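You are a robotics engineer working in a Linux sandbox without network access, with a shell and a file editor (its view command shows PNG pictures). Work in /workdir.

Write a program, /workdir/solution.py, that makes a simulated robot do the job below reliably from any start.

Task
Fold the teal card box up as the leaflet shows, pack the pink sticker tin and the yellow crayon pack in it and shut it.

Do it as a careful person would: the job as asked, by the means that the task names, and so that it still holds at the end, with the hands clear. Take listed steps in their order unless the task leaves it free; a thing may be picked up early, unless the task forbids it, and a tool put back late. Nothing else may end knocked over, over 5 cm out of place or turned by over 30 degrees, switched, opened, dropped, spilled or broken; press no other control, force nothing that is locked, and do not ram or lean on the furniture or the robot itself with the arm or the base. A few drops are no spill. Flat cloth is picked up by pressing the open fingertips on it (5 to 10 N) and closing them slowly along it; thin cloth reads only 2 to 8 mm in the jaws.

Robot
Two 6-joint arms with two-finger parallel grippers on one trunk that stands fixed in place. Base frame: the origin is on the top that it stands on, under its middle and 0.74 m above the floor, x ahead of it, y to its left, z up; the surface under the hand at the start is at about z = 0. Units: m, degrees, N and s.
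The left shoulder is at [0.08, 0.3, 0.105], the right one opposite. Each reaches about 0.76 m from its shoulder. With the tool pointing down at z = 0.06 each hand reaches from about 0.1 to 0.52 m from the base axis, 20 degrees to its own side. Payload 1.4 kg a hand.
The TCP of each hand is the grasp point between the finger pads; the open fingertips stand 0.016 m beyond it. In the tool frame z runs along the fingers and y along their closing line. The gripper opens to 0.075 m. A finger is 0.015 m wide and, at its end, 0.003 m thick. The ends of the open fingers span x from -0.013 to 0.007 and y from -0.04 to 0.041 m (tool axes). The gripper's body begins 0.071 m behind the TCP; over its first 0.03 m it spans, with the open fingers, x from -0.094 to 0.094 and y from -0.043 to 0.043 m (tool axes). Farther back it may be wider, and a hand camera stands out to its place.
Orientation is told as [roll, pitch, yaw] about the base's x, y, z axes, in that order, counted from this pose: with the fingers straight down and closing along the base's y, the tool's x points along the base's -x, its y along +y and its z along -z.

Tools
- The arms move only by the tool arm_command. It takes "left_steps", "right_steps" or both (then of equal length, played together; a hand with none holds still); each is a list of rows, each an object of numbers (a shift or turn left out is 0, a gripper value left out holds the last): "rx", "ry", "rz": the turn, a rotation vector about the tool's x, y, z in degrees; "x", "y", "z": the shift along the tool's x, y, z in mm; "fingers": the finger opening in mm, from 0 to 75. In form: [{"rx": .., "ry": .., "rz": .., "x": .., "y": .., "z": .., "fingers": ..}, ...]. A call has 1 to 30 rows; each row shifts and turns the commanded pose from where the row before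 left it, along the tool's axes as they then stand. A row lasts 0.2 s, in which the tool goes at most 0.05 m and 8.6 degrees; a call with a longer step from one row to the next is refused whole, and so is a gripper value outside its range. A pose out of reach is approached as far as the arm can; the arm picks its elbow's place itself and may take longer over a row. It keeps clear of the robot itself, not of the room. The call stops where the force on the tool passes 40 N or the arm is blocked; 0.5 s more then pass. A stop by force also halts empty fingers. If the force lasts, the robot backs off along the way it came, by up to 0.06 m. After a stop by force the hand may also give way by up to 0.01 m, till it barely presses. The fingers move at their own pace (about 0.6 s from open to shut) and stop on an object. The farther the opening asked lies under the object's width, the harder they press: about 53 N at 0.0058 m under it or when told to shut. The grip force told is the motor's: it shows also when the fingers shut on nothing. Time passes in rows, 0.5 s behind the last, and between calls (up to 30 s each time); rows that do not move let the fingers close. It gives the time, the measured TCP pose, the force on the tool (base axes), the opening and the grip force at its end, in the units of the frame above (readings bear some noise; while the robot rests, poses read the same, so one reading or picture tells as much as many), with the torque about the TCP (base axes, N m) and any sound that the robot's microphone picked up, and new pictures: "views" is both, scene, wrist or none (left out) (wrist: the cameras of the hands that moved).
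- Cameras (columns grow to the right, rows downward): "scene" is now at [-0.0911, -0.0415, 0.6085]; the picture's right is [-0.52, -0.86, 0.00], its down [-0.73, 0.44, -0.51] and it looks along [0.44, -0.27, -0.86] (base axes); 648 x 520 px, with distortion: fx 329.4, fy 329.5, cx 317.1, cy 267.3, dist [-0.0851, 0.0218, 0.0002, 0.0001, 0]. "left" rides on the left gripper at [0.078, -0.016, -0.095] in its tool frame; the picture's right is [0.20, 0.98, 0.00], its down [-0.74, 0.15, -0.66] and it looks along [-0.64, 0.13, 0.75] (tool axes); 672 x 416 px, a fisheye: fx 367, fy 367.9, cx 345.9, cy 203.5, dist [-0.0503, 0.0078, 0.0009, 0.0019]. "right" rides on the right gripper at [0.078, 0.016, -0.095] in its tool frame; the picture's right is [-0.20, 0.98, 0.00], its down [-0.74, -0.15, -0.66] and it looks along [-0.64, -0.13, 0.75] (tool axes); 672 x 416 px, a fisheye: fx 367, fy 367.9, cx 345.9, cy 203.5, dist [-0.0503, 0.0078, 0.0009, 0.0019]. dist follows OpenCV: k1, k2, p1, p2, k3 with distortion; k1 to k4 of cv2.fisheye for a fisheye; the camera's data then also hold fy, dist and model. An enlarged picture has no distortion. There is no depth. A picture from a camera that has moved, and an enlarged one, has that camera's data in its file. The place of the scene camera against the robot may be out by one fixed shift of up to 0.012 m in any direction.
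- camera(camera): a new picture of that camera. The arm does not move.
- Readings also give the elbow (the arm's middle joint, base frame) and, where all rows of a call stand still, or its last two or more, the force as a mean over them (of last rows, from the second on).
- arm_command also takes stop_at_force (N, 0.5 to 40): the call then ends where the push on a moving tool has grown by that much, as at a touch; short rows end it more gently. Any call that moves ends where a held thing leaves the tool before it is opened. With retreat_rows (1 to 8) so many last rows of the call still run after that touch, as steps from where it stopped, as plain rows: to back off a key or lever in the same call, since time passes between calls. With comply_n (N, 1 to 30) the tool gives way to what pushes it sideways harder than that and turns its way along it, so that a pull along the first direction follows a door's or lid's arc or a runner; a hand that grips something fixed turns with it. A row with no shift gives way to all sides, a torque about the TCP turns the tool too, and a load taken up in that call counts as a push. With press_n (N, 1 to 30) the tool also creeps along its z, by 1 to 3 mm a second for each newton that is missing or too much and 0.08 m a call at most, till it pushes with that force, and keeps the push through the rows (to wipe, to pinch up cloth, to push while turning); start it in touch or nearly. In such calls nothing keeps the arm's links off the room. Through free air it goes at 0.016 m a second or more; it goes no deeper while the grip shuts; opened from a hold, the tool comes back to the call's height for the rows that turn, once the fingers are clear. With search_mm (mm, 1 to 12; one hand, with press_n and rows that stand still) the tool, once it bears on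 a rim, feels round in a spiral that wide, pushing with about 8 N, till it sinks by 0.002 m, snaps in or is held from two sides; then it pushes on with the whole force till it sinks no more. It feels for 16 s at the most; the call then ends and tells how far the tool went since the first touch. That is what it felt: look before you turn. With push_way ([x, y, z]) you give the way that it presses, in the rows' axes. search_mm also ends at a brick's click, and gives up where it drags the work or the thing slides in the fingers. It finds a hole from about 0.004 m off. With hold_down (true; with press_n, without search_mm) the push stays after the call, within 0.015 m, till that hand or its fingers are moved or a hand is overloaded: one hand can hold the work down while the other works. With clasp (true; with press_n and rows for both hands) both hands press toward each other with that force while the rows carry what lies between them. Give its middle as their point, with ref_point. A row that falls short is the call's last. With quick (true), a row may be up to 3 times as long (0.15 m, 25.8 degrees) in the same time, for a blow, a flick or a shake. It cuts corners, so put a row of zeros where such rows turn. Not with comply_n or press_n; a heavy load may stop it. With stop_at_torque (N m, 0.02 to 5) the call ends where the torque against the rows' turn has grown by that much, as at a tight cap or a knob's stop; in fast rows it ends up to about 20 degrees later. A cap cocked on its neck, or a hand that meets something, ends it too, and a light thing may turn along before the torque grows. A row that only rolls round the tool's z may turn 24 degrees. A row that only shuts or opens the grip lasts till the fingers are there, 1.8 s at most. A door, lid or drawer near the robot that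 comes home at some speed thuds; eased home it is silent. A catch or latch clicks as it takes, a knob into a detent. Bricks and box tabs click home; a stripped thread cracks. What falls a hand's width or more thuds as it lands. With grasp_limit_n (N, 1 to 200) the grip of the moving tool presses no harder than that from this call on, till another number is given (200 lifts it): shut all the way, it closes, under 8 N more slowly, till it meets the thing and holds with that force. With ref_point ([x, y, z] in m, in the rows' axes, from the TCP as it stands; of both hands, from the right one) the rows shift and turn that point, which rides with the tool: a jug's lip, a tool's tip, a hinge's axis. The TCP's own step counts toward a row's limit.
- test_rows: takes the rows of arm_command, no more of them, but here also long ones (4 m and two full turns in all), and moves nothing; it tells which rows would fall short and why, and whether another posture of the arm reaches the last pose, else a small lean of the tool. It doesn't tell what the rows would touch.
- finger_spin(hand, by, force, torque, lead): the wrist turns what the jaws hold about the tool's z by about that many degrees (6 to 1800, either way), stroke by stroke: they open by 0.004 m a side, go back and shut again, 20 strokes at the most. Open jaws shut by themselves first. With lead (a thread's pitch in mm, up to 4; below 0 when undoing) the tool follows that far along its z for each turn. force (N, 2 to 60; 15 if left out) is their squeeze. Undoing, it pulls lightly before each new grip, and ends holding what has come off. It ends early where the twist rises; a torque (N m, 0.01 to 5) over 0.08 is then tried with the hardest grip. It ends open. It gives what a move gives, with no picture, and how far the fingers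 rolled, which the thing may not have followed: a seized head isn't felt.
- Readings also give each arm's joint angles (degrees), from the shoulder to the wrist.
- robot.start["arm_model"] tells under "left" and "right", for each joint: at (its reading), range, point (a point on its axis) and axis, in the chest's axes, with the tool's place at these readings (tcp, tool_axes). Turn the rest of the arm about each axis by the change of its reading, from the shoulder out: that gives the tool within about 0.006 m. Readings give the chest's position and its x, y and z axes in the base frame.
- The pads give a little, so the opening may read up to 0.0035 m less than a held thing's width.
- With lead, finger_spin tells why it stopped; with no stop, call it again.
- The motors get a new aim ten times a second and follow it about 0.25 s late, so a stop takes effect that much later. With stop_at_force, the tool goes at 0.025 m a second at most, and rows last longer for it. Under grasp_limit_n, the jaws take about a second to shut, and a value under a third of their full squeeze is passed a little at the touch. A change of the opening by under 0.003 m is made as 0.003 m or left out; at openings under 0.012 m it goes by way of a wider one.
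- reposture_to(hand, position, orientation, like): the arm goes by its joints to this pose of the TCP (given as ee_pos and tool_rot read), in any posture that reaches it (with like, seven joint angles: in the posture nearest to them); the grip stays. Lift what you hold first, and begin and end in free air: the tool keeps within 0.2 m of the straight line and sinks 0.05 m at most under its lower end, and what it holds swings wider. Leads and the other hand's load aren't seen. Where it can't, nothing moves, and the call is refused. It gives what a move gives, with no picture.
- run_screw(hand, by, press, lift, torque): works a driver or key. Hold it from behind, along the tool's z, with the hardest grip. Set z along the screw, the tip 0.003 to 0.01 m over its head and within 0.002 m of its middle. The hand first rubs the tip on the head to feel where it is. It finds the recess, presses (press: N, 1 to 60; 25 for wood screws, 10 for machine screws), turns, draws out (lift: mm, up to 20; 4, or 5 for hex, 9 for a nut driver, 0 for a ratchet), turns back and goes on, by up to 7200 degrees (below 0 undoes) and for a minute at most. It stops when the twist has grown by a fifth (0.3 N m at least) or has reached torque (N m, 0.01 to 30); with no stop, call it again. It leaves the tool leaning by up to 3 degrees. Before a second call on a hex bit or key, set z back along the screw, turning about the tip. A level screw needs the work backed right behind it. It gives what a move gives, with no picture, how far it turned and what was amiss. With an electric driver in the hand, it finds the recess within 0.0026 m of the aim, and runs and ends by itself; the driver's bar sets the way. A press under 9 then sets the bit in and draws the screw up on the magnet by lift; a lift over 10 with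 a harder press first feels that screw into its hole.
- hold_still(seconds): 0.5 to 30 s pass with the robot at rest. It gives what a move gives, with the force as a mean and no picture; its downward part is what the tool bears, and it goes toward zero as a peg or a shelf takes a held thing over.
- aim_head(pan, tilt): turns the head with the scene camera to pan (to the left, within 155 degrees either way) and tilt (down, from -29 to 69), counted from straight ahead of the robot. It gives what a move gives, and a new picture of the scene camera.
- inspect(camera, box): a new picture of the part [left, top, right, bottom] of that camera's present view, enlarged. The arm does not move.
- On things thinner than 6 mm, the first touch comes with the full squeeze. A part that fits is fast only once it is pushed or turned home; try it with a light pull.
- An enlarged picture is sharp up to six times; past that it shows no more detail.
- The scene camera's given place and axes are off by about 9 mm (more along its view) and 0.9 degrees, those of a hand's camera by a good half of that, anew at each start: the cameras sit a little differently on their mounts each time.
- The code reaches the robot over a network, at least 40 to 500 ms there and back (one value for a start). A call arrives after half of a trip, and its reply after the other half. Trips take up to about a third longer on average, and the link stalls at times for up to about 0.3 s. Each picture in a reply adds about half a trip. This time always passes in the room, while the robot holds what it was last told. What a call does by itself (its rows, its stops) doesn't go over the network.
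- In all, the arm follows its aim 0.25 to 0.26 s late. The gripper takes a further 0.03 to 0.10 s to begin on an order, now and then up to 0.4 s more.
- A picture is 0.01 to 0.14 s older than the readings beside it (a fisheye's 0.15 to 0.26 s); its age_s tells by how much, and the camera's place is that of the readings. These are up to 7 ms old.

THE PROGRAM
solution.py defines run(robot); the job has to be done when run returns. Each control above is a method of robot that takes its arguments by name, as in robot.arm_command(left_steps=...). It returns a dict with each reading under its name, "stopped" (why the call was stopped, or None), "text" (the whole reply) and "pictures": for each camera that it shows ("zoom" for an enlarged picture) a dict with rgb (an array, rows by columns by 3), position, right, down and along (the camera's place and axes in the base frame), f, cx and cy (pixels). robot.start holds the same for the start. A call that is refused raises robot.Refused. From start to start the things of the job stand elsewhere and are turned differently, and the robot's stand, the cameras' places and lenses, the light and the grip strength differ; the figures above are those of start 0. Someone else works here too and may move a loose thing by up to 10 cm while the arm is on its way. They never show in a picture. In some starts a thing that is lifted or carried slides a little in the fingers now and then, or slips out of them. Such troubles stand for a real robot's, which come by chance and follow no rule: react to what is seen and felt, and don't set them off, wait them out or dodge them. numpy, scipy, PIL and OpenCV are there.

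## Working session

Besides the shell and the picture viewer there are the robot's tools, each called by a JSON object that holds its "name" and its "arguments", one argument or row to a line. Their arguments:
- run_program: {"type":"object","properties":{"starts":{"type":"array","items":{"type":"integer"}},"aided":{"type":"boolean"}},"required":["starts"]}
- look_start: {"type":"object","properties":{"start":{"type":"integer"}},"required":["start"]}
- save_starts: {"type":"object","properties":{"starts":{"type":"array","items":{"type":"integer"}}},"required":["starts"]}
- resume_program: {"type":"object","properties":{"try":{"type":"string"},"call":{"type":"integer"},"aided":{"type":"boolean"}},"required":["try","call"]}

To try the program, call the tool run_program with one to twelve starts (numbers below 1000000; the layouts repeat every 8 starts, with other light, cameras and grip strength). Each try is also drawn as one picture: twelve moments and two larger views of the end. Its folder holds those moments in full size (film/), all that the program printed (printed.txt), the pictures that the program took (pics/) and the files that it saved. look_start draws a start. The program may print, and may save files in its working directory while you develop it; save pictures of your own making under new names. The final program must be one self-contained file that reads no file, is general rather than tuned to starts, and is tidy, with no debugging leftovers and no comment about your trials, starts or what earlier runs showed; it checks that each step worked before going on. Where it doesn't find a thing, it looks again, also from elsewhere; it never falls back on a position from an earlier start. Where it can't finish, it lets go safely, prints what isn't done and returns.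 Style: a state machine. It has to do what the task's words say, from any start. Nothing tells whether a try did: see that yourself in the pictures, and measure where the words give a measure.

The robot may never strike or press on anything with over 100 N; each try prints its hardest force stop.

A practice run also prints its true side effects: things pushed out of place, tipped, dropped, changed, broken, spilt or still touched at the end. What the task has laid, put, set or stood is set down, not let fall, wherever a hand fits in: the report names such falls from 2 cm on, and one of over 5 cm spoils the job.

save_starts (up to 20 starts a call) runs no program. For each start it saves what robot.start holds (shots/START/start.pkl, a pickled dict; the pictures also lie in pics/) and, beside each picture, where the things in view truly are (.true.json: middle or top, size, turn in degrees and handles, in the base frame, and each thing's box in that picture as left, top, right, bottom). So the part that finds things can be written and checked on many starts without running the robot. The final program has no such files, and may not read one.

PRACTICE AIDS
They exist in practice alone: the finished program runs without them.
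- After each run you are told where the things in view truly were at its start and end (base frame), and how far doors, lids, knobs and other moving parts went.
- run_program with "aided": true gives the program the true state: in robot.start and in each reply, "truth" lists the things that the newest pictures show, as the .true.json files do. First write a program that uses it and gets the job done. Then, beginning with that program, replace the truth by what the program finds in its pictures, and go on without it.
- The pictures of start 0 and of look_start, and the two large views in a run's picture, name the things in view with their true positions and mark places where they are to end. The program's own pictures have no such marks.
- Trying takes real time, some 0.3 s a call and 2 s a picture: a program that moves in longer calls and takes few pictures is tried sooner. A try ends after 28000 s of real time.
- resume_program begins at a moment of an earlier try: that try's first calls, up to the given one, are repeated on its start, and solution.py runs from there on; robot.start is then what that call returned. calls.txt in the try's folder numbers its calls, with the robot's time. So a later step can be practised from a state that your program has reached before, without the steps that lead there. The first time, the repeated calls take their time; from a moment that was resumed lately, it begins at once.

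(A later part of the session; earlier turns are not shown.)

{"name": "run_program", "arguments": {
  "starts": [0,1,2,3,4,5,6,7],
  "aided": true
}}

```text
start 0: the program ran to its end; ended at 408 s after 156 calls; force stops 0; side effects: none; picture: runs/060_start0/film.png
truly, at the start (base frame, m): teal card box middle [0.156, -0.147, 0.002], turned 5.0 degrees; pink sticker tin middle [0.079, -0.51, 0.009], turned -1.0 degrees; teal card box inside top [0.156, -0.145, 0.003], turned 5.0 degrees; yellow crayon pack middle [0.233, -0.492, 0.008], turned -22.0 degrees; teal card box inner wall middle [0.172, -0.321, 0.002], turned to -0.0 degrees (shut 90.0, open 0.0); teal card box wall top middle [0.169, -0.289, 0.002], turned to -0.0 degrees (shut 90.0, open 0.0); teal card box right lid wing middle [0.244, 0.082, 0.002], turned to 0.0 degrees (shut 90.0, open 0.0); teal card box front wall middle [0.166, -0.257, 0.002], turned to -0.0 degrees (shut 90.0, open 0.0); teal card box left front ear middle [0.046, -0.265, 0.002], turned to -0.0 degrees (shut 90.0, open 0.0); teal card box lid flap middle [0.126, 0.169, 0.002], turned to 0.0 degrees (shut 90.0, open 0.0); teal card box right front ear middle [0.286, -0.243, 0.002], turned to -0.0 degrees (shut 90.0, open 0.0); teal card box lid middle [0.136, 0.069, 0.002], turned to 0.0 degrees (shut 90.0, open 0.0); teal card box right back ear middle [0.266, -0.028, 0.002], turned to 0.0 degrees (shut 90.0, open 0.0); teal card box left side middle [0.036, -0.158, 0.002], turned to 0.0 degrees (shut 90.0, open 0.0); teal card box back wall middle [0.145, -0.036, 0.002], turned to -0.0 degrees (shut 90.0, open 0.0); teal card box right side middle [0.276, -0.135, 0.002], turned to -0.0 degrees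 (shut 90.0, open 0.0)
truly, at the end (base frame, m): teal card box middle [0.162, -0.151, 0.002], turned 4.0 degrees; pink sticker tin middle [0.079, -0.51, 0.009], turned -1.0 degrees; teal card box inside top [0.162, -0.149, 0.003], turned 4.0 degrees; yellow crayon pack middle [0.233, -0.492, 0.008], turned -22.0 degrees; teal card box inner wall middle [0.175, -0.325, 0.002], turned to 0.0 degrees (shut 90.0, open 0.0); teal card box right front ear middle [0.29, -0.249, 0.006], turned to -0.0 degrees (shut 90.0, open 0.0); teal card box wall top middle [0.173, -0.293, 0.002], turned to -0.0 degrees (shut 90.0, open 0.0); teal card box front wall middle [0.17, -0.261, 0.002], turned to 0.1 degrees (shut 90.0, open 0.0); card box leaflet middle [0.486, -0.214, 0.133], turned -109.0 degrees; teal card box right side middle [0.282, -0.142, 0.006], turned to 9.3 degrees (shut 90.0, open 0.0); teal card box left front ear middle [0.05, -0.267, 0.002], turned to -0.0 degrees (shut 90.0, open 0.0); teal card box lid flap middle [0.138, 0.166, 0.002], turned to 0.0 degrees (shut 90.0, open 0.0); teal card box right lid wing middle [0.255, 0.077, 0.002], turned to 0.0 degrees (shut 90.0, open 0.0); teal card box left side middle [0.042, -0.16, 0.002], turned to 0.1 degrees (shut 90.0, open 0.0); teal card box lid middle [0.146, 0.065, 0.002], turned to -0.1 degrees (shut 90.0, open 0.0); teal card box right back ear middle [0.274, -0.034, 0.006], turned to 0.1 degrees (shut 90.0, open 0.0)
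truly, parts that move: teal card box inner wall turns from 90 (shut) to 0 (open) degrees: -0 at the start, -0 to -0 on the way, 0 at the end; teal card box wall top turns from 90 (shut) to 0 (open) degrees: -0 at the start, -0 to -0 on the way, -0 at the end; teal card box right lid wing turns from 90 (shut) to 0 (open) degrees: 0 at the start, 0 to 0 on the way, 0 at the end; teal card box front wall turns from 90 (shut) to 0 (open) degrees: -0 at the start, -0 to 0.1 on the way, 0.1 at the end; teal card box left front ear turns from 90 (shut) to 0 (open) degrees: -0 at the start, -0 to -0 on the way, -0 at the end; teal card box lid flap turns from 90 (shut) to 0 (open) degrees: 0 at the start, 0 to 0 on the way, 0 at the end; teal card box right front ear turns from 90 (shut) to 0 (open) degrees: -0 at the start, -0 to -0 on the way, -0 at the end; teal card box lid turns from 90 (shut) to 0 (open) degrees: 0 at the start, -0.1 to 0 on the way, -0.1 at the end

start 1: the program ran to its end; ended at 504 s after 190 calls; force stops 1, the hardest at 40 N; side effects: none; picture: runs/060_start1/film.png
truly, at the start (base frame, m): teal card box middle [0.189, 0.108, 0.002], turned 38.0 degrees; pink sticker tin middle [0.04, -0.155, 0.009], turned -18.0 degrees; teal card box inside top [0.188, 0.11, 0.003], turned 38.0 degrees; yellow crayon pack middle [0.303, -0.127, 0.008], turned 34.0 degrees; card box leaflet middle [0.497, 0.256, 0.133], turned -96.0 degrees; teal card box right side middle [0.284, 0.183, 0.002], turned to -0.0 degrees (shut 90.0, open 0.0); teal card box right back ear middle [0.217, 0.267, 0.002], turned to 0.0 degrees (shut 90.0, open 0.0); teal card box right front ear middle [0.35, 0.098, 0.002], turned to -0.0 degrees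 (shut 90.0, open 0.0); teal card box right lid wing middle [0.139, 0.349, 0.002], turned to 0.0 degrees (shut 90.0, open 0.0); teal card box inner wall middle [0.297, -0.029, 0.002], turned to -0.0 degrees (shut 90.0, open 0.0); teal card box back wall middle [0.12, 0.195, 0.002], turned to -0.0 degrees (shut 90.0, open 0.0); teal card box front wall middle [0.257, 0.021, 0.002], turned to -0.0 degrees (shut 90.0, open 0.0); teal card box wall top middle [0.277, -0.004, 0.002], turned to -0.0 degrees (shut 90.0, open 0.0); teal card box left front ear middle [0.161, -0.051, 0.002], turned to -0.0 degrees (shut 90.0, open 0.0); teal card box lid middle [0.055, 0.278, 0.002], turned to -0.0 degrees (shut 90.0, open 0.0); teal card box left side middle [0.094, 0.034, 0.002], turned to 0.0 degrees (shut 90.0, open 0.0)
truly, at the end (base frame, m): teal card box middle [0.332, -0.147, 0.005], turned 54.0 degrees; pink sticker tin middle [0.04, -0.155, 0.009], turned -18.0 degrees; teal card box inside top [0.331, -0.146, 0.006], turned 54.0 degrees; yellow crayon pack middle [0.425, -0.368, 0.008], turned 41.0 degrees; teal card box left front ear middle [0.357, -0.291, 0.037], turned to -13.4 degrees (shut 90.0, open 0.0); teal card box left side middle [0.275, -0.223, 0.034], turned to 84.1 degrees (shut 90.0, open 0.0); card box leaflet middle [0.498, 0.256, 0.133], turned -96.0 degrees; teal card box left back ear middle [0.226, -0.151, 0.034], turned to 82.5 degrees (shut 90.0, open 0.0); teal card box front wall middle [0.421, -0.212, 0.01], turned to 1.8 degrees (shut 90.0, open 0.0); teal card box wall top middle [0.447, -0.231, 0.013], turned to 1.2 degrees (shut 90.0, open 0.0); teal card box inner wall middle [0.473, -0.25, 0.016], turned to 1.2 degrees (shut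 90.0, open 0.0); teal card box back wall middle [0.243, -0.082, 0.002], turned to 1.8 degrees (shut 90.0, open 0.0); teal card box right lid wing middle [0.219, 0.071, 0.002], turned to 0.9 degrees (shut 90.0, open 0.0); teal card box right side middle [0.391, -0.064, 0.032], turned to 69.8 degrees (shut 90.0, open 0.0); teal card box right front ear middle [0.483, -0.114, 0.031], turned to -31.6 degrees (shut 90.0, open 0.0); teal card box right back ear middle [0.308, -0.038, 0.039], turned to 81.7 degrees (shut 90.0, open 0.0)
truly, parts that move: teal card box right side turns from 90 (shut) to 0 (open) degrees: -0 at the start, -0 to 160.9 on the way, 69.8 at the end; teal card box right back ear turns from 90 (shut) to 0 (open) degrees: 0 at the start, -77.1 to 156.4 on the way, 81.7 at the end; teal card box right front ear turns from 90 (shut) to 0 (open) degrees: -0 at the start, -77.1 to 2.6 on the way, -31.6 at the end; teal card box right lid wing turns from 90 (shut) to 0 (open) degrees: 0 at the start, 0 to 0.9 on the way, 0.9 at the end; teal card box inner wall turns from 90 (shut) to 0 (open) degrees: -0 at the start, -0 to 6.1 on the way, 1.2 at the end; teal card box back wall turns from 90 (shut) to 0 (open) degrees: -0 at the start, -1 to 2.7 on the way, 1.8 at the end; teal card box front wall turns from 90 (shut) to 0 (open) degrees: -0 at the start, -0 to 7.8 on the way, 1.8 at the end; teal card box wall top turns from 90 (shut) to 0 (open) degrees: -0 at the start, -0 to 7 on the way, 1.2 at the end

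start 2: the program ran to its end; ended at 397 s after 157 calls; force stops 0; side effects: mail box left back ear is still touched; picture: runs/060_start2/film.png
truly, at the start (base frame, m): teal card box middle [0.165, 0.125, 0.002], turned 12.0 degrees; pink sticker tin middle [0.037, -0.107, 0.009], turned 11.0 degrees; teal card box inside top [0.165, 0.127, 0.003], turned 12.0 degrees; yellow crayon pack middle [0.219, -0.141, 0.008], turned 6.0 degrees; teal card box right back ear middle [0.261, 0.256, 0.002], turned to 0.0 degrees (shut 90.0, open 0.0); card box leaflet middle [0.459, 0.308, 0.133], turned -76.0 degrees; teal card box right lid wing middle [0.227, 0.363, 0.002], turned to 0.0 degrees (shut 90.0, open 0.0); teal card box right side middle [0.283, 0.15, 0.002], turned to -0.0 degrees (shut 90.0, open 0.0); teal card box back wall middle [0.142, 0.234, 0.002], turned to -0.0 degrees (shut 90.0, open 0.0); teal card box lid middle [0.12, 0.337, 0.002], turned to 0.0 degrees (shut 90.0, open 0.0); teal card box lid flap middle [0.1, 0.436, 0.002], turned to 0.0 degrees (shut 90.0, open 0.0); teal card box right front ear middle [0.305, 0.045, 0.002], turned to -0.0 degrees (shut 90.0, open 0.0); teal card box left lid wing middle [0.013, 0.318, 0.002], turned to 0.0 degrees (shut 90.0, open 0.0); teal card box left back ear middle [0.025, 0.206, 0.002], turned to 0.0 degrees (shut 90.0, open 0.0); teal card box front wall middle [0.188, 0.017, 0.002], turned to -0.0 degrees (shut 90.0, open 0.0); teal card box inner wall middle [0.202, -0.046, 0.002], turned to -0.0 degrees (shut 90.0, open 0.0)
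truly, at the end (base frame, m): teal card box middle [0.201, 0.123, 0.002], turned 3.0 degrees; pink sticker tin middle [0.037, -0.107, 0.009], turned 11.0 degrees; teal card box inside top [0.201, 0.125, 0.003], turned 3.0 degrees; yellow crayon pack middle [0.219, -0.141, 0.008], turned 6.0 degrees; teal card box left front ear middle [0.106, 0.012, 0.03], turned to -9.8 degrees (shut 90.0, open 0.0); teal card box left side middle [0.106, 0.119, 0.031], turned to 83.4 degrees (shut 90.0, open 0.0); teal card box front wall middle [0.206, 0.013, 0.002], turned to 0.4 degrees (shut 90.0, open 0.0); teal card box left back ear middle [0.106, 0.226, 0.031], turned to 8.2 degrees (shut 90.0, open 0.0); teal card box wall top middle [0.207, -0.02, 0.002], turned to 0.1 degrees (shut 90.0, open 0.0); teal card box inner wall middle [0.209, -0.052, 0.002], turned to 0.2 degrees (shut 90.0, open 0.0); teal card box back wall middle [0.196, 0.234, 0.002], turned to -0.2 degrees (shut 90.0, open 0.0); teal card box right side middle [0.295, 0.128, 0.031], turned to 85.4 degrees (shut 90.0, open 0.0); teal card box right front ear middle [0.317, 0.027, 0.029], turned to -36.8 degrees (shut 90.0, open 0.0); teal card box right back ear middle [0.308, 0.23, 0.029], turned to -36.9 degrees (shut 90.0, open 0.0); teal card box left lid wing middle [0.082, 0.338, 0.002], turned to 0.2 degrees (shut 90.0, open 0.0); teal card box lid middle [0.191, 0.339, 0.002], turned to 0.2 degrees (shut 90.0, open 0.0)
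truly, parts that move: teal card box right back ear turns from 90 (shut) to 0 (open) degrees: 0 at the start, -76.8 to 0.1 on the way, -36.9 at the end; teal card box right lid wing turns from 90 (shut) to 0 (open) degrees: 0 at the start, 0 to 0 on the way, 0 at the end; teal card box right side turns from 90 (shut) to 0 (open) degrees: -0 at the start, -0 to 160.9 on the way, 85.4 at the end; teal card box back wall turns from 90 (shut) to 0 (open) degrees: -0 at the start, -0.5 to 0.1 on the way, -0.2 at the end; teal card box lid turns from 90 (shut) to 0 (open) degrees: 0 at the start, -0.1 to 0.2 on the way, 0.2 at the end; teal card box lid flap turns from 90 (shut) to 0 (open) degrees: 0 at the start, 0 to 0.1 on the way, 0 at the end; teal card box right front ear turns from 90 (shut) to 0 (open) degrees: -0 at the start, -76.9 to -0 on the way, -36.8 at the end; teal card box left lid wing turns from 90 (shut) to 0 (open) degrees: 0 at the start, 0 to 0.3 on the way, 0.2 at the end

start 3: the program ran to its end; ended at 956 s after 405 calls; force stops 2, the hardest at 40 N; side effects: none; picture: runs/060_start3/film.png
truly, at the start (base frame, m): teal card box middle [0.19, 0.111, 0.002], turned -8.0 degrees; pink sticker tin middle [0.059, -0.168, 0.009], turned 31.0 degrees; teal card box inside top [0.19, 0.113, 0.003], turned -8.0 degrees; yellow crayon pack middle [0.21, -0.225, 0.008], turned 27.0 degrees; card box leaflet middle [0.52, 0.224, 0.133], turned -87.0 degrees; teal card box right lid wing middle [0.329, 0.313, 0.002], turned to 0.0 degrees (shut 90.0, open 0.0); teal card box right back ear middle [0.324, 0.201, 0.002], turned to 0.0 degrees (shut 90.0, open 0.0); teal card box lid middle [0.221, 0.325, 0.002], turned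 to 0.0 degrees (shut 90.0, open 0.0); teal card box back wall middle [0.206, 0.221, 0.002], turned to -0.0 degrees (shut 90.0, open 0.0); teal card box lid flap middle [0.235, 0.425, 0.002], turned to 0.0 degrees (shut 90.0, open 0.0); teal card box right side middle [0.309, 0.094, 0.002], turned to -0.0 degrees (shut 90.0, open 0.0); teal card box left lid wing middle [0.113, 0.344, 0.002], turned to 0.0 degrees (shut 90.0, open 0.0); teal card box right front ear middle [0.294, -0.012, 0.002], turned to -0.0 degrees (shut 90.0, open 0.0); teal card box left back ear middle [0.086, 0.235, 0.002], turned to 0.0 degrees (shut 90.0, open 0.0); teal card box inner wall middle [0.165, -0.062, 0.002], turned to -0.0 degrees (shut 90.0, open 0.0); teal card box wall top middle [0.17, -0.03, 0.002], turned to -0.0 degrees (shut 90.0, open 0.0)
truly, at the end (base frame, m): teal card box middle [0.248, 0.178, 0.002], turned -5.0 degrees; pink sticker tin middle [0.059, -0.168, 0.009], turned 31.0 degrees; teal card box inside top [0.248, 0.18, 0.003], turned -5.0 degrees; yellow crayon pack middle [0.21, -0.225, 0.008], turned 27.0 degrees; teal card box lid middle [0.268, 0.394, 0.002], turned to -0.0 degrees (shut 90.0, open 0.0); teal card box right back ear middle [0.318, 0.255, 0.03], turned to 81.6 degrees (shut 90.0, open 0.0); teal card box back wall middle [0.259, 0.289, 0.002], turned to -0.0 degrees (shut 90.0, open 0.0); teal card box right lid wing middle [0.378, 0.387, 0.002], turned to 0.2 degrees (shut 90.0, open 0.0); teal card box left back ear middle [0.19, 0.266, 0.034], turned to 81.9 degrees (shut 90.0, open 0.0); teal card box lid flap middle [0.278, 0.494, 0.002], turned to 0.2 degrees (shut 90.0, open 0.0); teal card box left lid wing middle [0.16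, 0.407, 0.002], turned to 0.2 degrees (shut 90.0, open 0.0); teal card box right side middle [0.339, 0.17, 0.031], turned to 90.1 degrees (shut 90.0, open 0.0); teal card box left side middle [0.153, 0.187, 0.03], turned to 82.6 degrees (shut 90.0, open 0.0); card box leaflet middle [0.529, 0.224, 0.133], turned -88.0 degrees; teal card box right front ear middle [0.303, 0.093, 0.03], turned to 86.9 degrees (shut 90.0, open 0.0); teal card box left front ear middle [0.175, 0.102, 0.034], turned to 82.0 degrees (shut 90.0, open 0.0)
truly, parts that move: teal card box right lid wing turns from 90 (shut) to 0 (open) degrees: 0 at the start, 0 to 0.2 on the way, 0.2 at the end; teal card box right back ear turns from 90 (shut) to 0 (open) degrees: 0 at the start, -49 to 158.4 on the way, 81.6 at the end; teal card box lid turns from 90 (shut) to 0 (open) degrees: 0 at the start, -0.1 to 1.8 on the way, -0 at the end; teal card box back wall turns from 90 (shut) to 0 (open) degrees: -0 at the start, -1.9 to 0.6 on the way, -0 at the end; teal card box lid flap turns from 90 (shut) to 0 (open) degrees: 0 at the start, 0 to 0.2 on the way, 0.2 at the end; teal card box right side turns from 90 (shut) to 0 (open) degrees: -0 at the start, -0 to 154 on the way, 90.1 at the end; teal card box left lid wing turns from 90 (shut) to 0 (open) degrees: 0 at the start, 0 to 0.2 on the way, 0.2 at the end; teal card box right front ear turns from 90 (shut) to 0 (open) degrees: -0 at the start, -55.1 to 158.3 on the way, 86.9 at the end

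start 4: the program ran to its end; ended at 611 s after 229 calls; force stops 3, the hardest at 40 N; side effects: none; picture: runs/060_start4/film.png
truly, at the start (base frame, m): teal card box middle [0.175, 0.114, 0.002], turned 18.0 degrees; pink sticker tin middle [0.141, -0.159, 0.009], turned 3.0 degrees; teal card box inside top [0.175, 0.115, 0.003], turned 18.0 degrees; yellow crayon pack middle [0.315, -0.17, 0.008], turned 39.0 degrees; teal card box right back ear middle [0.257, 0.253, 0.002], turned to 0.0 degrees (shut 90.0, open 0.0); teal card box right lid wing middle [0.212, 0.356, 0.002], turned to 0.0 degrees (shut 90.0, open 0.0); teal card box right side middle [0.29, 0.151, 0.002], turned to -0.0 degrees (shut 90.0, open 0.0); teal card box back wall middle [0.141, 0.219, 0.002], turned to -0.0 degrees (shut 90.0, open 0.0); card box leaflet middle [0.49, 0.146, 0.133], turned -71.0 degrees; teal card box lid middle [0.109, 0.32, 0.002], turned to 0.0 degrees (shut 90.0, open 0.0); teal card box right front ear middle [0.323, 0.048, 0.002], turned to -0.0 degrees (shut 90.0, open 0.0); teal card box lid flap middle [0.078, 0.416, 0.002], turned to 0.0 degrees (shut 90.0, open 0.0); teal card box inner wall middle [0.229, -0.053, 0.002], turned to -0.0 degrees (shut 90.0, open 0.0); teal card box left lid wing middle [0.004, 0.289, 0.002], turned to 0.0 degrees (shut 90.0, open 0.0); teal card box left back ear middle [0.028, 0.179, 0.002], turned to 0.0 degrees (shut 90.0, open 0.0); teal card box front wall middle [0.209, 0.008, 0.002], turned to -0.0 degrees (shut 90.0, open 0.0)
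truly, at the end (base frame, m): teal card box middle [0.214, 0.08, 0.002], turned 33.0 degrees; pink sticker tin middle [0.141, -0.159, 0.009], turned 3.0 degrees; teal card box inside top [0.213, 0.082, 0.003], turned 33.0 degrees; yellow crayon pack middle [0.315, -0.17, 0.008], turned 39.0 degrees; teal card box right lid wing middle [0.186, 0.324, 0.002], turned to 0.1 degrees (shut 90.0, open 0.0); teal card box right back ear middle [0.223, 0.184, 0.033], turned to 82.1 degrees (shut 90.0, open 0.0); teal card box lid middle [0.096, 0.262, 0.002], turned to 0.2 degrees (shut 90.0, open 0.0); teal card box right side middle [0.292, 0.131, 0.031], turned to 85.9 degrees (shut 90.0, open 0.0); teal card box lid flap middle [0.041, 0.346, 0.002], turned to 0.0 degrees (shut 90.0, open 0.0); teal card box back wall middle [0.154, 0.173, 0.002], turned to -0.3 degrees (shut 90.0, open 0.0); card box leaflet middle [0.491, 0.146, 0.133], turned -71.0 degrees; teal card box left front ear middle [0.188, -0.064, 0.03], turned to -11.6 degrees (shut 90.0, open 0.0); teal card box inner wall middle [0.309, -0.067, 0.002], turned to 0.3 degrees (shut 90.0, open 0.0); teal card box left back ear middle [0.071, 0.115, 0.03], turned to -11.7 degrees (shut 90.0, open 0.0); teal card box left lid wing middle [0.002, 0.205, 0.002], turned to 0.2 degrees (shut 90.0, open 0.0); teal card box right front ear middle [0.363, 0.056, 0.029], turned to -38.8 degrees (shut 90.0, open 0.0)
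truly, parts that move: teal card box right back ear turns from 90 (shut) to 0 (open) degrees: 0 at the start, -78.1 to 156.3 on the way, 82.1 at the end; teal card box right lid wing turns from 90 (shut) to 0 (open) degrees: 0 at the start, 0 to 0.1 on the way, 0.1 at the end; teal card box right side turns from 90 (shut) to 0 (open) degrees: -0 at the start, -0 to 161.3 on the way, 85.9 at the end; teal card box back wall turns from 90 (shut) to 0 (open) degrees: -0 at the start, -1.6 to 0.2 on the way, -0.3 at the end; teal card box lid turns from 90 (shut) to 0 (open) degrees: 0 at the start, -0.2 to 0.3 on the way, 0.2 at the end; teal card box right front ear turns from 90 (shut) to 0 (open) degrees: -0 at the start, -78.2 to -0 on the way, -38.8 at the end; teal card box lid flap turns from 90 (shut) to 0 (open) degrees: 0 at the start, 0 to 0 on the way, 0 at the end; teal card box inner wall turns from 90 (shut) to 0 (open) degrees: -0 at the start, -0 to 0.3 on the way, 0.3 at the end

start 5: the program ran to its end; ended at 566 s after 221 calls; force stops 1, the hardest at 48 N; side effects: none; picture: runs/060_start5/film.png
truly, at the start (base frame, m): teal card box middle [0.184, -0.14, 0.002], turned -8.0 degrees; pink sticker tin middle [0.042, -0.456, 0.009], turned -19.0 degrees; teal card box inside top [0.184, -0.138, 0.003], turned -8.0 degrees; yellow crayon pack middle [0.234, -0.498, 0.008], turned -28.0 degrees; teal card box lid flap middle [0.231, 0.174, 0.002], turned to 0.0 degrees (shut 90.0, open 0.0); teal card box inner wall middle [0.159, -0.313, 0.002], turned to -0.0 degrees (shut 90.0, open 0.0); teal card box right lid wing middle [0.325, 0.062, 0.002], turned to 0.0 degrees (shut 90.0, open 0.0); teal card box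 wall top middle [0.163, -0.281, 0.002], turned to -0.0 degrees (shut 90.0, open 0.0); teal card box lid middle [0.216, 0.074, 0.002], turned to 0.0 degrees (shut 90.0, open 0.0); teal card box front wall middle [0.168, -0.249, 0.002], turned to -0.0 degrees (shut 90.0, open 0.0); teal card box right front ear middle [0.288, -0.264, 0.002], turned to -0.0 degrees (shut 90.0, open 0.0); teal card box left front ear middle [0.049, -0.228, 0.002], turned to -0.0 degrees (shut 90.0, open 0.0); teal card box left lid wing middle [0.108, 0.094, 0.002], turned to 0.0 degrees (shut 90.0, open 0.0); teal card box right back ear middle [0.319, -0.051, 0.002], turned to 0.0 degrees (shut 90.0, open 0.0); card box leaflet middle [0.527, -0.08, 0.133], turned -83.0 degrees; teal card box back wall middle [0.2, -0.03, 0.002], turned to -0.0 degrees (shut 90.0, open 0.0)
truly, at the end (base frame, m): teal card box middle [0.222, -0.03, 0.002], turned 35.0 degrees; pink sticker tin middle [0.042, -0.456, 0.009], turned -19.0 degrees; teal card box inside top [0.221, -0.028, 0.003], turned 35.0 degrees; yellow crayon pack middle [0.234, -0.498, 0.008], turned -28.0 degrees; teal card box right lid wing middle [0.185, 0.213, 0.002], turned to 0.1 degrees (shut 90.0, open 0.0); teal card box left front ear middle [0.186, -0.187, 0.007], turned to 0.0 degrees (shut 90.0, open 0.0); teal card box inner wall middle [0.323, -0.173, 0.002], turned to -0.0 degrees (shut 90.0, open 0.0); teal card box wall top middle [0.305, -0.147, 0.002], turned to -0.0 degrees (shut 90.0, open 0.0); teal card box right back ear middle [0.249, 0.118, 0.029], turned to -24.2 degrees (shut 90.0, open 0.0); teal card box front wall middle [0.286, -0.12, 0.002], turned to 0.1 degrees (shut 90.0, open 0.0); teal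 card box lid flap middle [0.04, 0.229, 0.002], turned to 0.0 degrees (shut 90.0, open 0.0); teal card box lid middle [0.098, 0.147, 0.002], turned to -0.1 degrees (shut 90.0, open 0.0); teal card box left side middle [0.124, -0.099, 0.007], turned to 10.8 degrees (shut 90.0, open 0.0); teal card box right front ear middle [0.37, -0.054, 0.029], turned to -22.9 degrees (shut 90.0, open 0.0); teal card box back wall middle [0.158, 0.061, 0.002], turned to 0.1 degrees (shut 90.0, open 0.0); teal card box right side middle [0.3, 0.025, 0.03], turned to 82.5 degrees (shut 90.0, open 0.0)
truly, parts that move: teal card box lid flap turns from 90 (shut) to 0 (open) degrees: 0 at the start, 0 to 0 on the way, 0 at the end; teal card box inner wall turns from 90 (shut) to 0 (open) degrees: -0 at the start, -0 to -0 on the way, -0 at the end; teal card box right lid wing turns from 90 (shut) to 0 (open) degrees: 0 at the start, 0 to 0.1 on the way, 0.1 at the end; teal card box wall top turns from 90 (shut) to 0 (open) degrees: -0 at the start, -0 to -0 on the way, -0 at the end; teal card box lid turns from 90 (shut) to 0 (open) degrees: 0 at the start, -0.1 to 0.2 on the way, -0.1 at the end; teal card box front wall turns from 90 (shut) to 0 (open) degrees: -0 at the start, -0 to 0.1 on the way, 0.1 at the end; teal card box right front ear turns from 90 (shut) to 0 (open) degrees: -0 at the start, -50.7 to -0 on the way, -22.9 at the end; teal card box left front ear turns from 90 (shut) to 0 (open) degrees: -0 at the start, -0 to 0.1 on the way, 0 at the end

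start 6: the program ran to its end; ended at 795 s after 350 calls; force stops 0; side effects: none; picture: runs/060_start6/film.png
truly, at the start (base frame, m): teal card box middle [0.214, -0.122, 0.002], turned 1.0 degrees; pink sticker tin middle [0.169, -0.439, 0.009], turned 30.0 degrees; teal card box inside top [0.214, -0.12, 0.003], turned 1.0 degrees; yellow crayon pack middle [0.328, -0.404, 0.008], turned 32.0 degrees; teal card box right lid wing middle [0.321, 0.099, 0.002], turned to 0.0 degrees (shut 90.0, open 0.0); teal card box lid flap middle [0.211, 0.196, 0.002], turned to 0.0 degrees (shut 90.0, open 0.0); teal card box lid middle [0.212, 0.095, 0.002], turned to 0.0 degrees (shut 90.0, open 0.0); teal card box right back ear middle [0.334, -0.013, 0.002], turned to 0.0 degrees (shut 90.0, open 0.0); card box leaflet middle [0.515, -0.027, 0.133], turned -98.0 degrees; teal card box left lid wing middle [0.102, 0.097, 0.002], turned to 0.0 degrees (shut 90.0, open 0.0); teal card box back wall middle [0.213, -0.011, 0.002], turned to -0.0 degrees (shut 90.0, open 0.0); teal card box inner wall middle [0.216, -0.297, 0.002], turned to -0.0 degrees (shut 90.0, open 0.0); teal card box wall top middle [0.216, -0.265, 0.002], turned to -0.0 degrees (shut 90.0, open 0.0); teal card box left front ear middle [0.095, -0.231, 0.002], turned to -0.0 degrees (shut 90.0, open 0.0); teal card box right side middle [0.335, -0.12, 0.002], turned to -0.0 degrees (shut 90.0, open 0.0); teal card box front wall middle [0.215, -0.232, 0.002], turned to -0.0 degrees (shut 90.0, open 0.0)
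truly, at the end (base frame, m): teal card box middle [0.259, 0.03, 0.002], turned -7.0 degrees; pink sticker tin middle [0.169, -0.439, 0.009], turned 30.0 degrees; teal card box inside top [0.259, 0.032, 0.003], turned -7.0 degrees; yellow crayon pack middle [0.328, -0.404, 0.008], turned 32.0 degrees; teal card box lid flap middle [0.296, 0.345, 0.002], turned to -0.6 degrees (shut 90.0, open 0.0); teal card box lid middle [0.284, 0.245, 0.002], turned to 0.0 degrees (shut 90.0, open 0.0); teal card box left lid wing middle [0.176, 0.261, 0.002], turned to 0.1 degrees (shut 90.0, open 0.0); teal card box right lid wing middle [0.393, 0.236, 0.002], turned to 0.4 degrees (shut 90.0, open 0.0); teal card box back wall middle [0.272, 0.14, 0.002], turned to 0.1 degrees (shut 90.0, open 0.0); teal card box left back ear middle [0.206, 0.119, 0.031], turned to 81.7 degrees (shut 90.0, open 0.0); teal card box right back ear middle [0.33, 0.107, 0.03], turned to 78.0 degrees (shut 90.0, open 0.0); teal card box wall top middle [0.25, -0.048, 0.06], turned to 89.4 degrees (shut 90.0, open 0.0); teal card box right front ear middle [0.311, -0.055, 0.03], turned to 89.6 degrees (shut 90.0, open 0.0); teal card box front wall middle [0.249, -0.051, 0.031], turned to 89.5 degrees (shut 90.0, open 0.0); teal card box inner wall middle [0.25, -0.044, 0.031], turned to 89.9 degrees (shut 90.0, open 0.0); teal card box left front ear middle [0.188, -0.041, 0.031], turned to 89.6 degrees (shut 90.0, open 0.0)
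truly, parts that move: teal card box right lid wing turns from 90 (shut) to 0 (open) degrees: 0 at the start, 0 to 0.4 on the way, 0.4 at the end; teal card box lid flap turns from 90 (shut) to 0 (open) degrees: 0 at the start, -0.6 to 0.1 on the way, -0.6 at the end; teal card box lid turns from 90 (shut) to 0 (open) degrees: 0 at the start, -0.6 to 1.8 on the way, 0 at the end; teal card box right back ear turns from 90 (shut) to 0 (open) degrees: 0 at the start, -52.8 to 149.2 on the way, 78 at the end; teal card box left lid wing turns from 90 (shut) to 0 (open) degrees: 0 at the start, -2.2 to 0.2 on the way, 0.1 at the end; teal card box back wall turns from 90 (shut) to 0 (open) degrees: -0 at the start, -11.2 to 1.2 on the way, 0.1 at the end; teal card box inner wall turns from 90 (shut) to 0 (open) degrees: -0 at the start, -0.1 to 122.9 on the way, 89.9 at the end; teal card box wall top turns from 90 (shut) to 0 (open) degrees: -0 at the start, -0 to 90.4 on the way, 89.4 at the end

start 7: the program ran to its end; ended at 707 s after 259 calls; force stops 1, the hardest at 40 N; side effects: none; picture: runs/060_start7/film.png
truly, at the start (base frame, m): teal card box middle [0.261, -0.219, 0.002], turned 52.0 degrees; pink sticker tin middle [0.365, -0.549, 0.009], turned 10.0 degrees; teal card box inside top [0.26, -0.218, 0.003], turned 52.0 degrees; yellow crayon pack middle [0.508, -0.425, 0.008], turned 57.0 degrees; teal card box left front ear middle [0.273, -0.38, 0.002], turned to -0.0 degrees (shut 90.0, open 0.0); teal card box left side middle [0.188, -0.315, 0.002], turned to 0.0 degrees (shut 90.0, open 0.0); teal card box left back ear middle [0.103, -0.249, 0.002], turned to 0.0 degrees (shut 90.0, open 0.0); teal card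 box front wall middle [0.349, -0.287, 0.002], turned to -0.0 degrees (shut 90.0, open 0.0); card box leaflet middle [0.46, -0.025, 0.133], turned -54.0 degrees; teal card box wall top middle [0.375, -0.307, 0.002], turned to -0.0 degrees (shut 90.0, open 0.0); teal card box right lid wing middle [0.154, 0.002, 0.002], turned to 0.0 degrees (shut 90.0, open 0.0); teal card box inner wall middle [0.4, -0.326, 0.002], turned to -0.0 degrees (shut 90.0, open 0.0); teal card box right back ear middle [0.25, -0.058, 0.002], turned to 0.0 degrees (shut 90.0, open 0.0); teal card box back wall middle [0.174, -0.151, 0.002], turned to -0.0 degrees (shut 90.0, open 0.0); teal card box left lid wing middle [0.021, -0.171, 0.002], turned to 0.0 degrees (shut 90.0, open 0.0); teal card box right side middle [0.335, -0.124, 0.002], turned to -0.0 degrees (shut 90.0, open 0.0)
truly, at the end (base frame, m): teal card box middle [0.259, -0.213, 0.002], turned 69.0 degrees; pink sticker tin middle [0.365, -0.549, 0.009], turned 10.0 degrees; teal card box inside top [0.258, -0.213, 0.003], turned 69.0 degrees; yellow crayon pack middle [0.508, -0.425, 0.008], turned 57.0 degrees; card box leaflet middle [0.462, -0.023, 0.133], turned -53.0 degrees; teal card box left back ear middle [0.123, -0.267, 0.03], turned to -9.4 degrees (shut 90.0, open 0.0); teal card box left side middle [0.224, -0.302, 0.03], turned to 81.7 degrees (shut 90.0, open 0.0); teal card box right lid wing middle [0.095, -0.031, 0.002], turned to 0.2 degrees (shut 90.0, open 0.0); teal card box left front ear middle [0.322, -0.347, 0.029], turned to -12.0 degrees (shut 90.0, open 0.0); teal card box right side middle [0.294, -0.126, 0.031], turned to 86.3 degrees (shut 90.0, open 0.0); teal card box right back ear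 middle [0.207, -0.123, 0.032], turned to 82.9 degrees (shut 90.0, open 0.0); teal card box left lid wing middle [0.015, -0.235, 0.002], turned to 0.2 degrees (shut 90.0, open 0.0); teal card box right front ear middle [0.396, -0.152, 0.03], turned to -26.9 degrees (shut 90.0, open 0.0); teal card box back wall middle [0.156, -0.173, 0.002], turned to -0.0 degrees (shut 90.0, open 0.0); teal card box lid middle [0.058, -0.134, 0.002], turned to 0.0 degrees (shut 90.0, open 0.0); teal card box front wall middle [0.362, -0.254, 0.002], turned to 0.0 degrees (shut 90.0, open 0.0)
truly, parts that move: teal card box left front ear turns from 90 (shut) to 0 (open) degrees: -0 at the start, -28.9 to 0.1 on the way, -12 at the end; teal card box left side turns from 90 (shut) to 0 (open) degrees: 0 at the start, 0 to 147.9 on the way, 81.7 at the end; teal card box left back ear turns from 90 (shut) to 0 (open) degrees: 0 at the start, -31.1 to 0.1 on the way, -9.4 at the end; teal card box front wall turns from 90 (shut) to 0 (open) degrees: -0 at the start, -0.1 to 0.1 on the way, 0 at the end; teal card box wall top turns from 90 (shut) to 0 (open) degrees: -0 at the start, -0 to 0.3 on the way, 0.3 at the end; teal card box right lid wing turns from 90 (shut) to 0 (open) degrees: 0 at the start, 0 to 0.2 on the way, 0.2 at the end; teal card box inner wall turns from 90 (shut) to 0 (open) degrees: -0 at the start, -0 to -0 on the way, 0 at the end; teal card box right back ear turns from 90 (shut) to 0 (open) degrees: 0 at the start, -72.2 to 158.9 on the way, 82.9 at the end
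```

```bash
cd /workdir; for d in runs/060_start*; do echo "== $d $(wc -l < $d/out.txt) $(tail -1 $d/calls.txt)"; grep -E 'HITCH|Error|Stuck|Hitch:' $d/out.txt | cut -c1-150; grep look $d/out.txt | tail -1 | cut -c1-150; done
```

```text
== runs/060_start0 71 156 407.4 s inspect
HITCH fold_sides the box is not where it was seen
HITCH fold_sides the box is not where it was seen
HITCH fold_sides the box is not where it was seen
    raise Stuck(f"{what} failed {most} times")
<run_path>.Stuck: FoldOver ['right side', 'right front ear', 'right back ear'] failed 6 times
   look 317 0.97 at [ 162. -151.    4.] err [4.6 1.5 1.1]  |  | STATE 156
== runs/060_start1 70 190 503.7 s inspect
HITCH fold_sides left arm: stopped in row 1 (left hand): the force on the tool passed its limit at 40 N (the readings are from after the stop); the co
HITCH turn_ears right arm: row 9 (row 9: joint 4 at its end (1 is at the shoulder); short by 0.013 m and 1.0 degrees)
HITCH turn_ears no hand can reach
HITCH turn_ears no hand can reach
HITCH turn_ears no hand can reach
   look 489 0.93 at [ 332. -147.   54.] err [10.4 -1.4 -0.2] wt+8 iw+10 |  | STATE 190
== runs/060_start2 111 157 396.9 s arm_command
HITCH fold_sides the box is not where it was seen
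HITCH fold_sides no clear way for the left arm
<run_path>.Hitch: no clear way for the left arm
<run_path>.Hitch: no clear way for the left arm
  File "solution.py", line 1556, in look
== runs/060_start3 139 405 955.4 s inspect
HITCH fold_sides left arm: stopped in row 1 (left hand): the force on the tool passed its limit at 40 N (the readings are from after the stop); the co
HITCH fold_sides left arm: stopped in row 1 (left hand): the force on the tool passed its limit at 40 N (the readings are from after the stop); the co
HITCH roll_inner_wall the inner wall has not gone down
   look 512 0.95 at [248. 178.  -5.] err [-0.9  2.7  1.4]  | rs=90 rfe=87 fw=45 wt=28 iw=18 | STATE 405
== runs/060_start4 82 229 610.8 s inspect
HITCH fold_sides left arm: stopped in row 1 (left hand): the force on the tool passed its limit at 40 N (the readings are from after the stop); the co
HITCH fold_sides left arm: stopped in row 1 (left hand): the force on the tool passed its limit at 40 N (the readings are from after the stop); the co
HITCH fold_sides left arm: stopped in row 1 (left hand): the force on the tool passed its limit at 40 N (the readings are from after the stop); the co
HITCH turn_ears no hand can reach
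HITCH turn_ears no hand can reach
   look 492 0.97 at [214.  80.  33.] err [10.2 -0.1 -0.2]  |  | STATE 229
== runs/060_start5 89 221 565.7 s inspect
HITCH fold_sides right arm: stopped in row 3 (right hand): the force on the tool passed its limit at 48 N (the readings are from after the stop); the 
    raise Stuck(f"{what} failed {most} times")
<run_path>.Stuck: FoldOver ['left side', 'left front ear', 'left back ear'] failed 6 times
   look 380 0.99 at [222. -30.  35.] err [7.4 2.2 0.8]  |  | STATE 221
== runs/060_start6 126 350 795.2 s inspect
HITCH roll_inner_wall the box is not where it was seen
   look 501 0.91 at [259.  30.  -7.] err [-8.6  4.   1.4] rfe-8 lfe-13 fw-3 wt-85 iw-89 |  | STATE 350
== runs/060_start7 98 259 706.3 s inspect
HITCH fold_sides right arm: stopped in row 1 (right hand): the force on the tool passed its limit at 40 N (the readings are from after the stop); the 
HITCH turn_ears no clear way for the right arm
HITCH turn_ears no clear way for the right arm
HITCH turn_ears no clear way for the right arm
HITCH turn_ears no clear way for the right arm
   look 349 0.95 at [ 259. -213.   69.] err [-10.4  -2.9  -0.8]  |  | STATE 259
```

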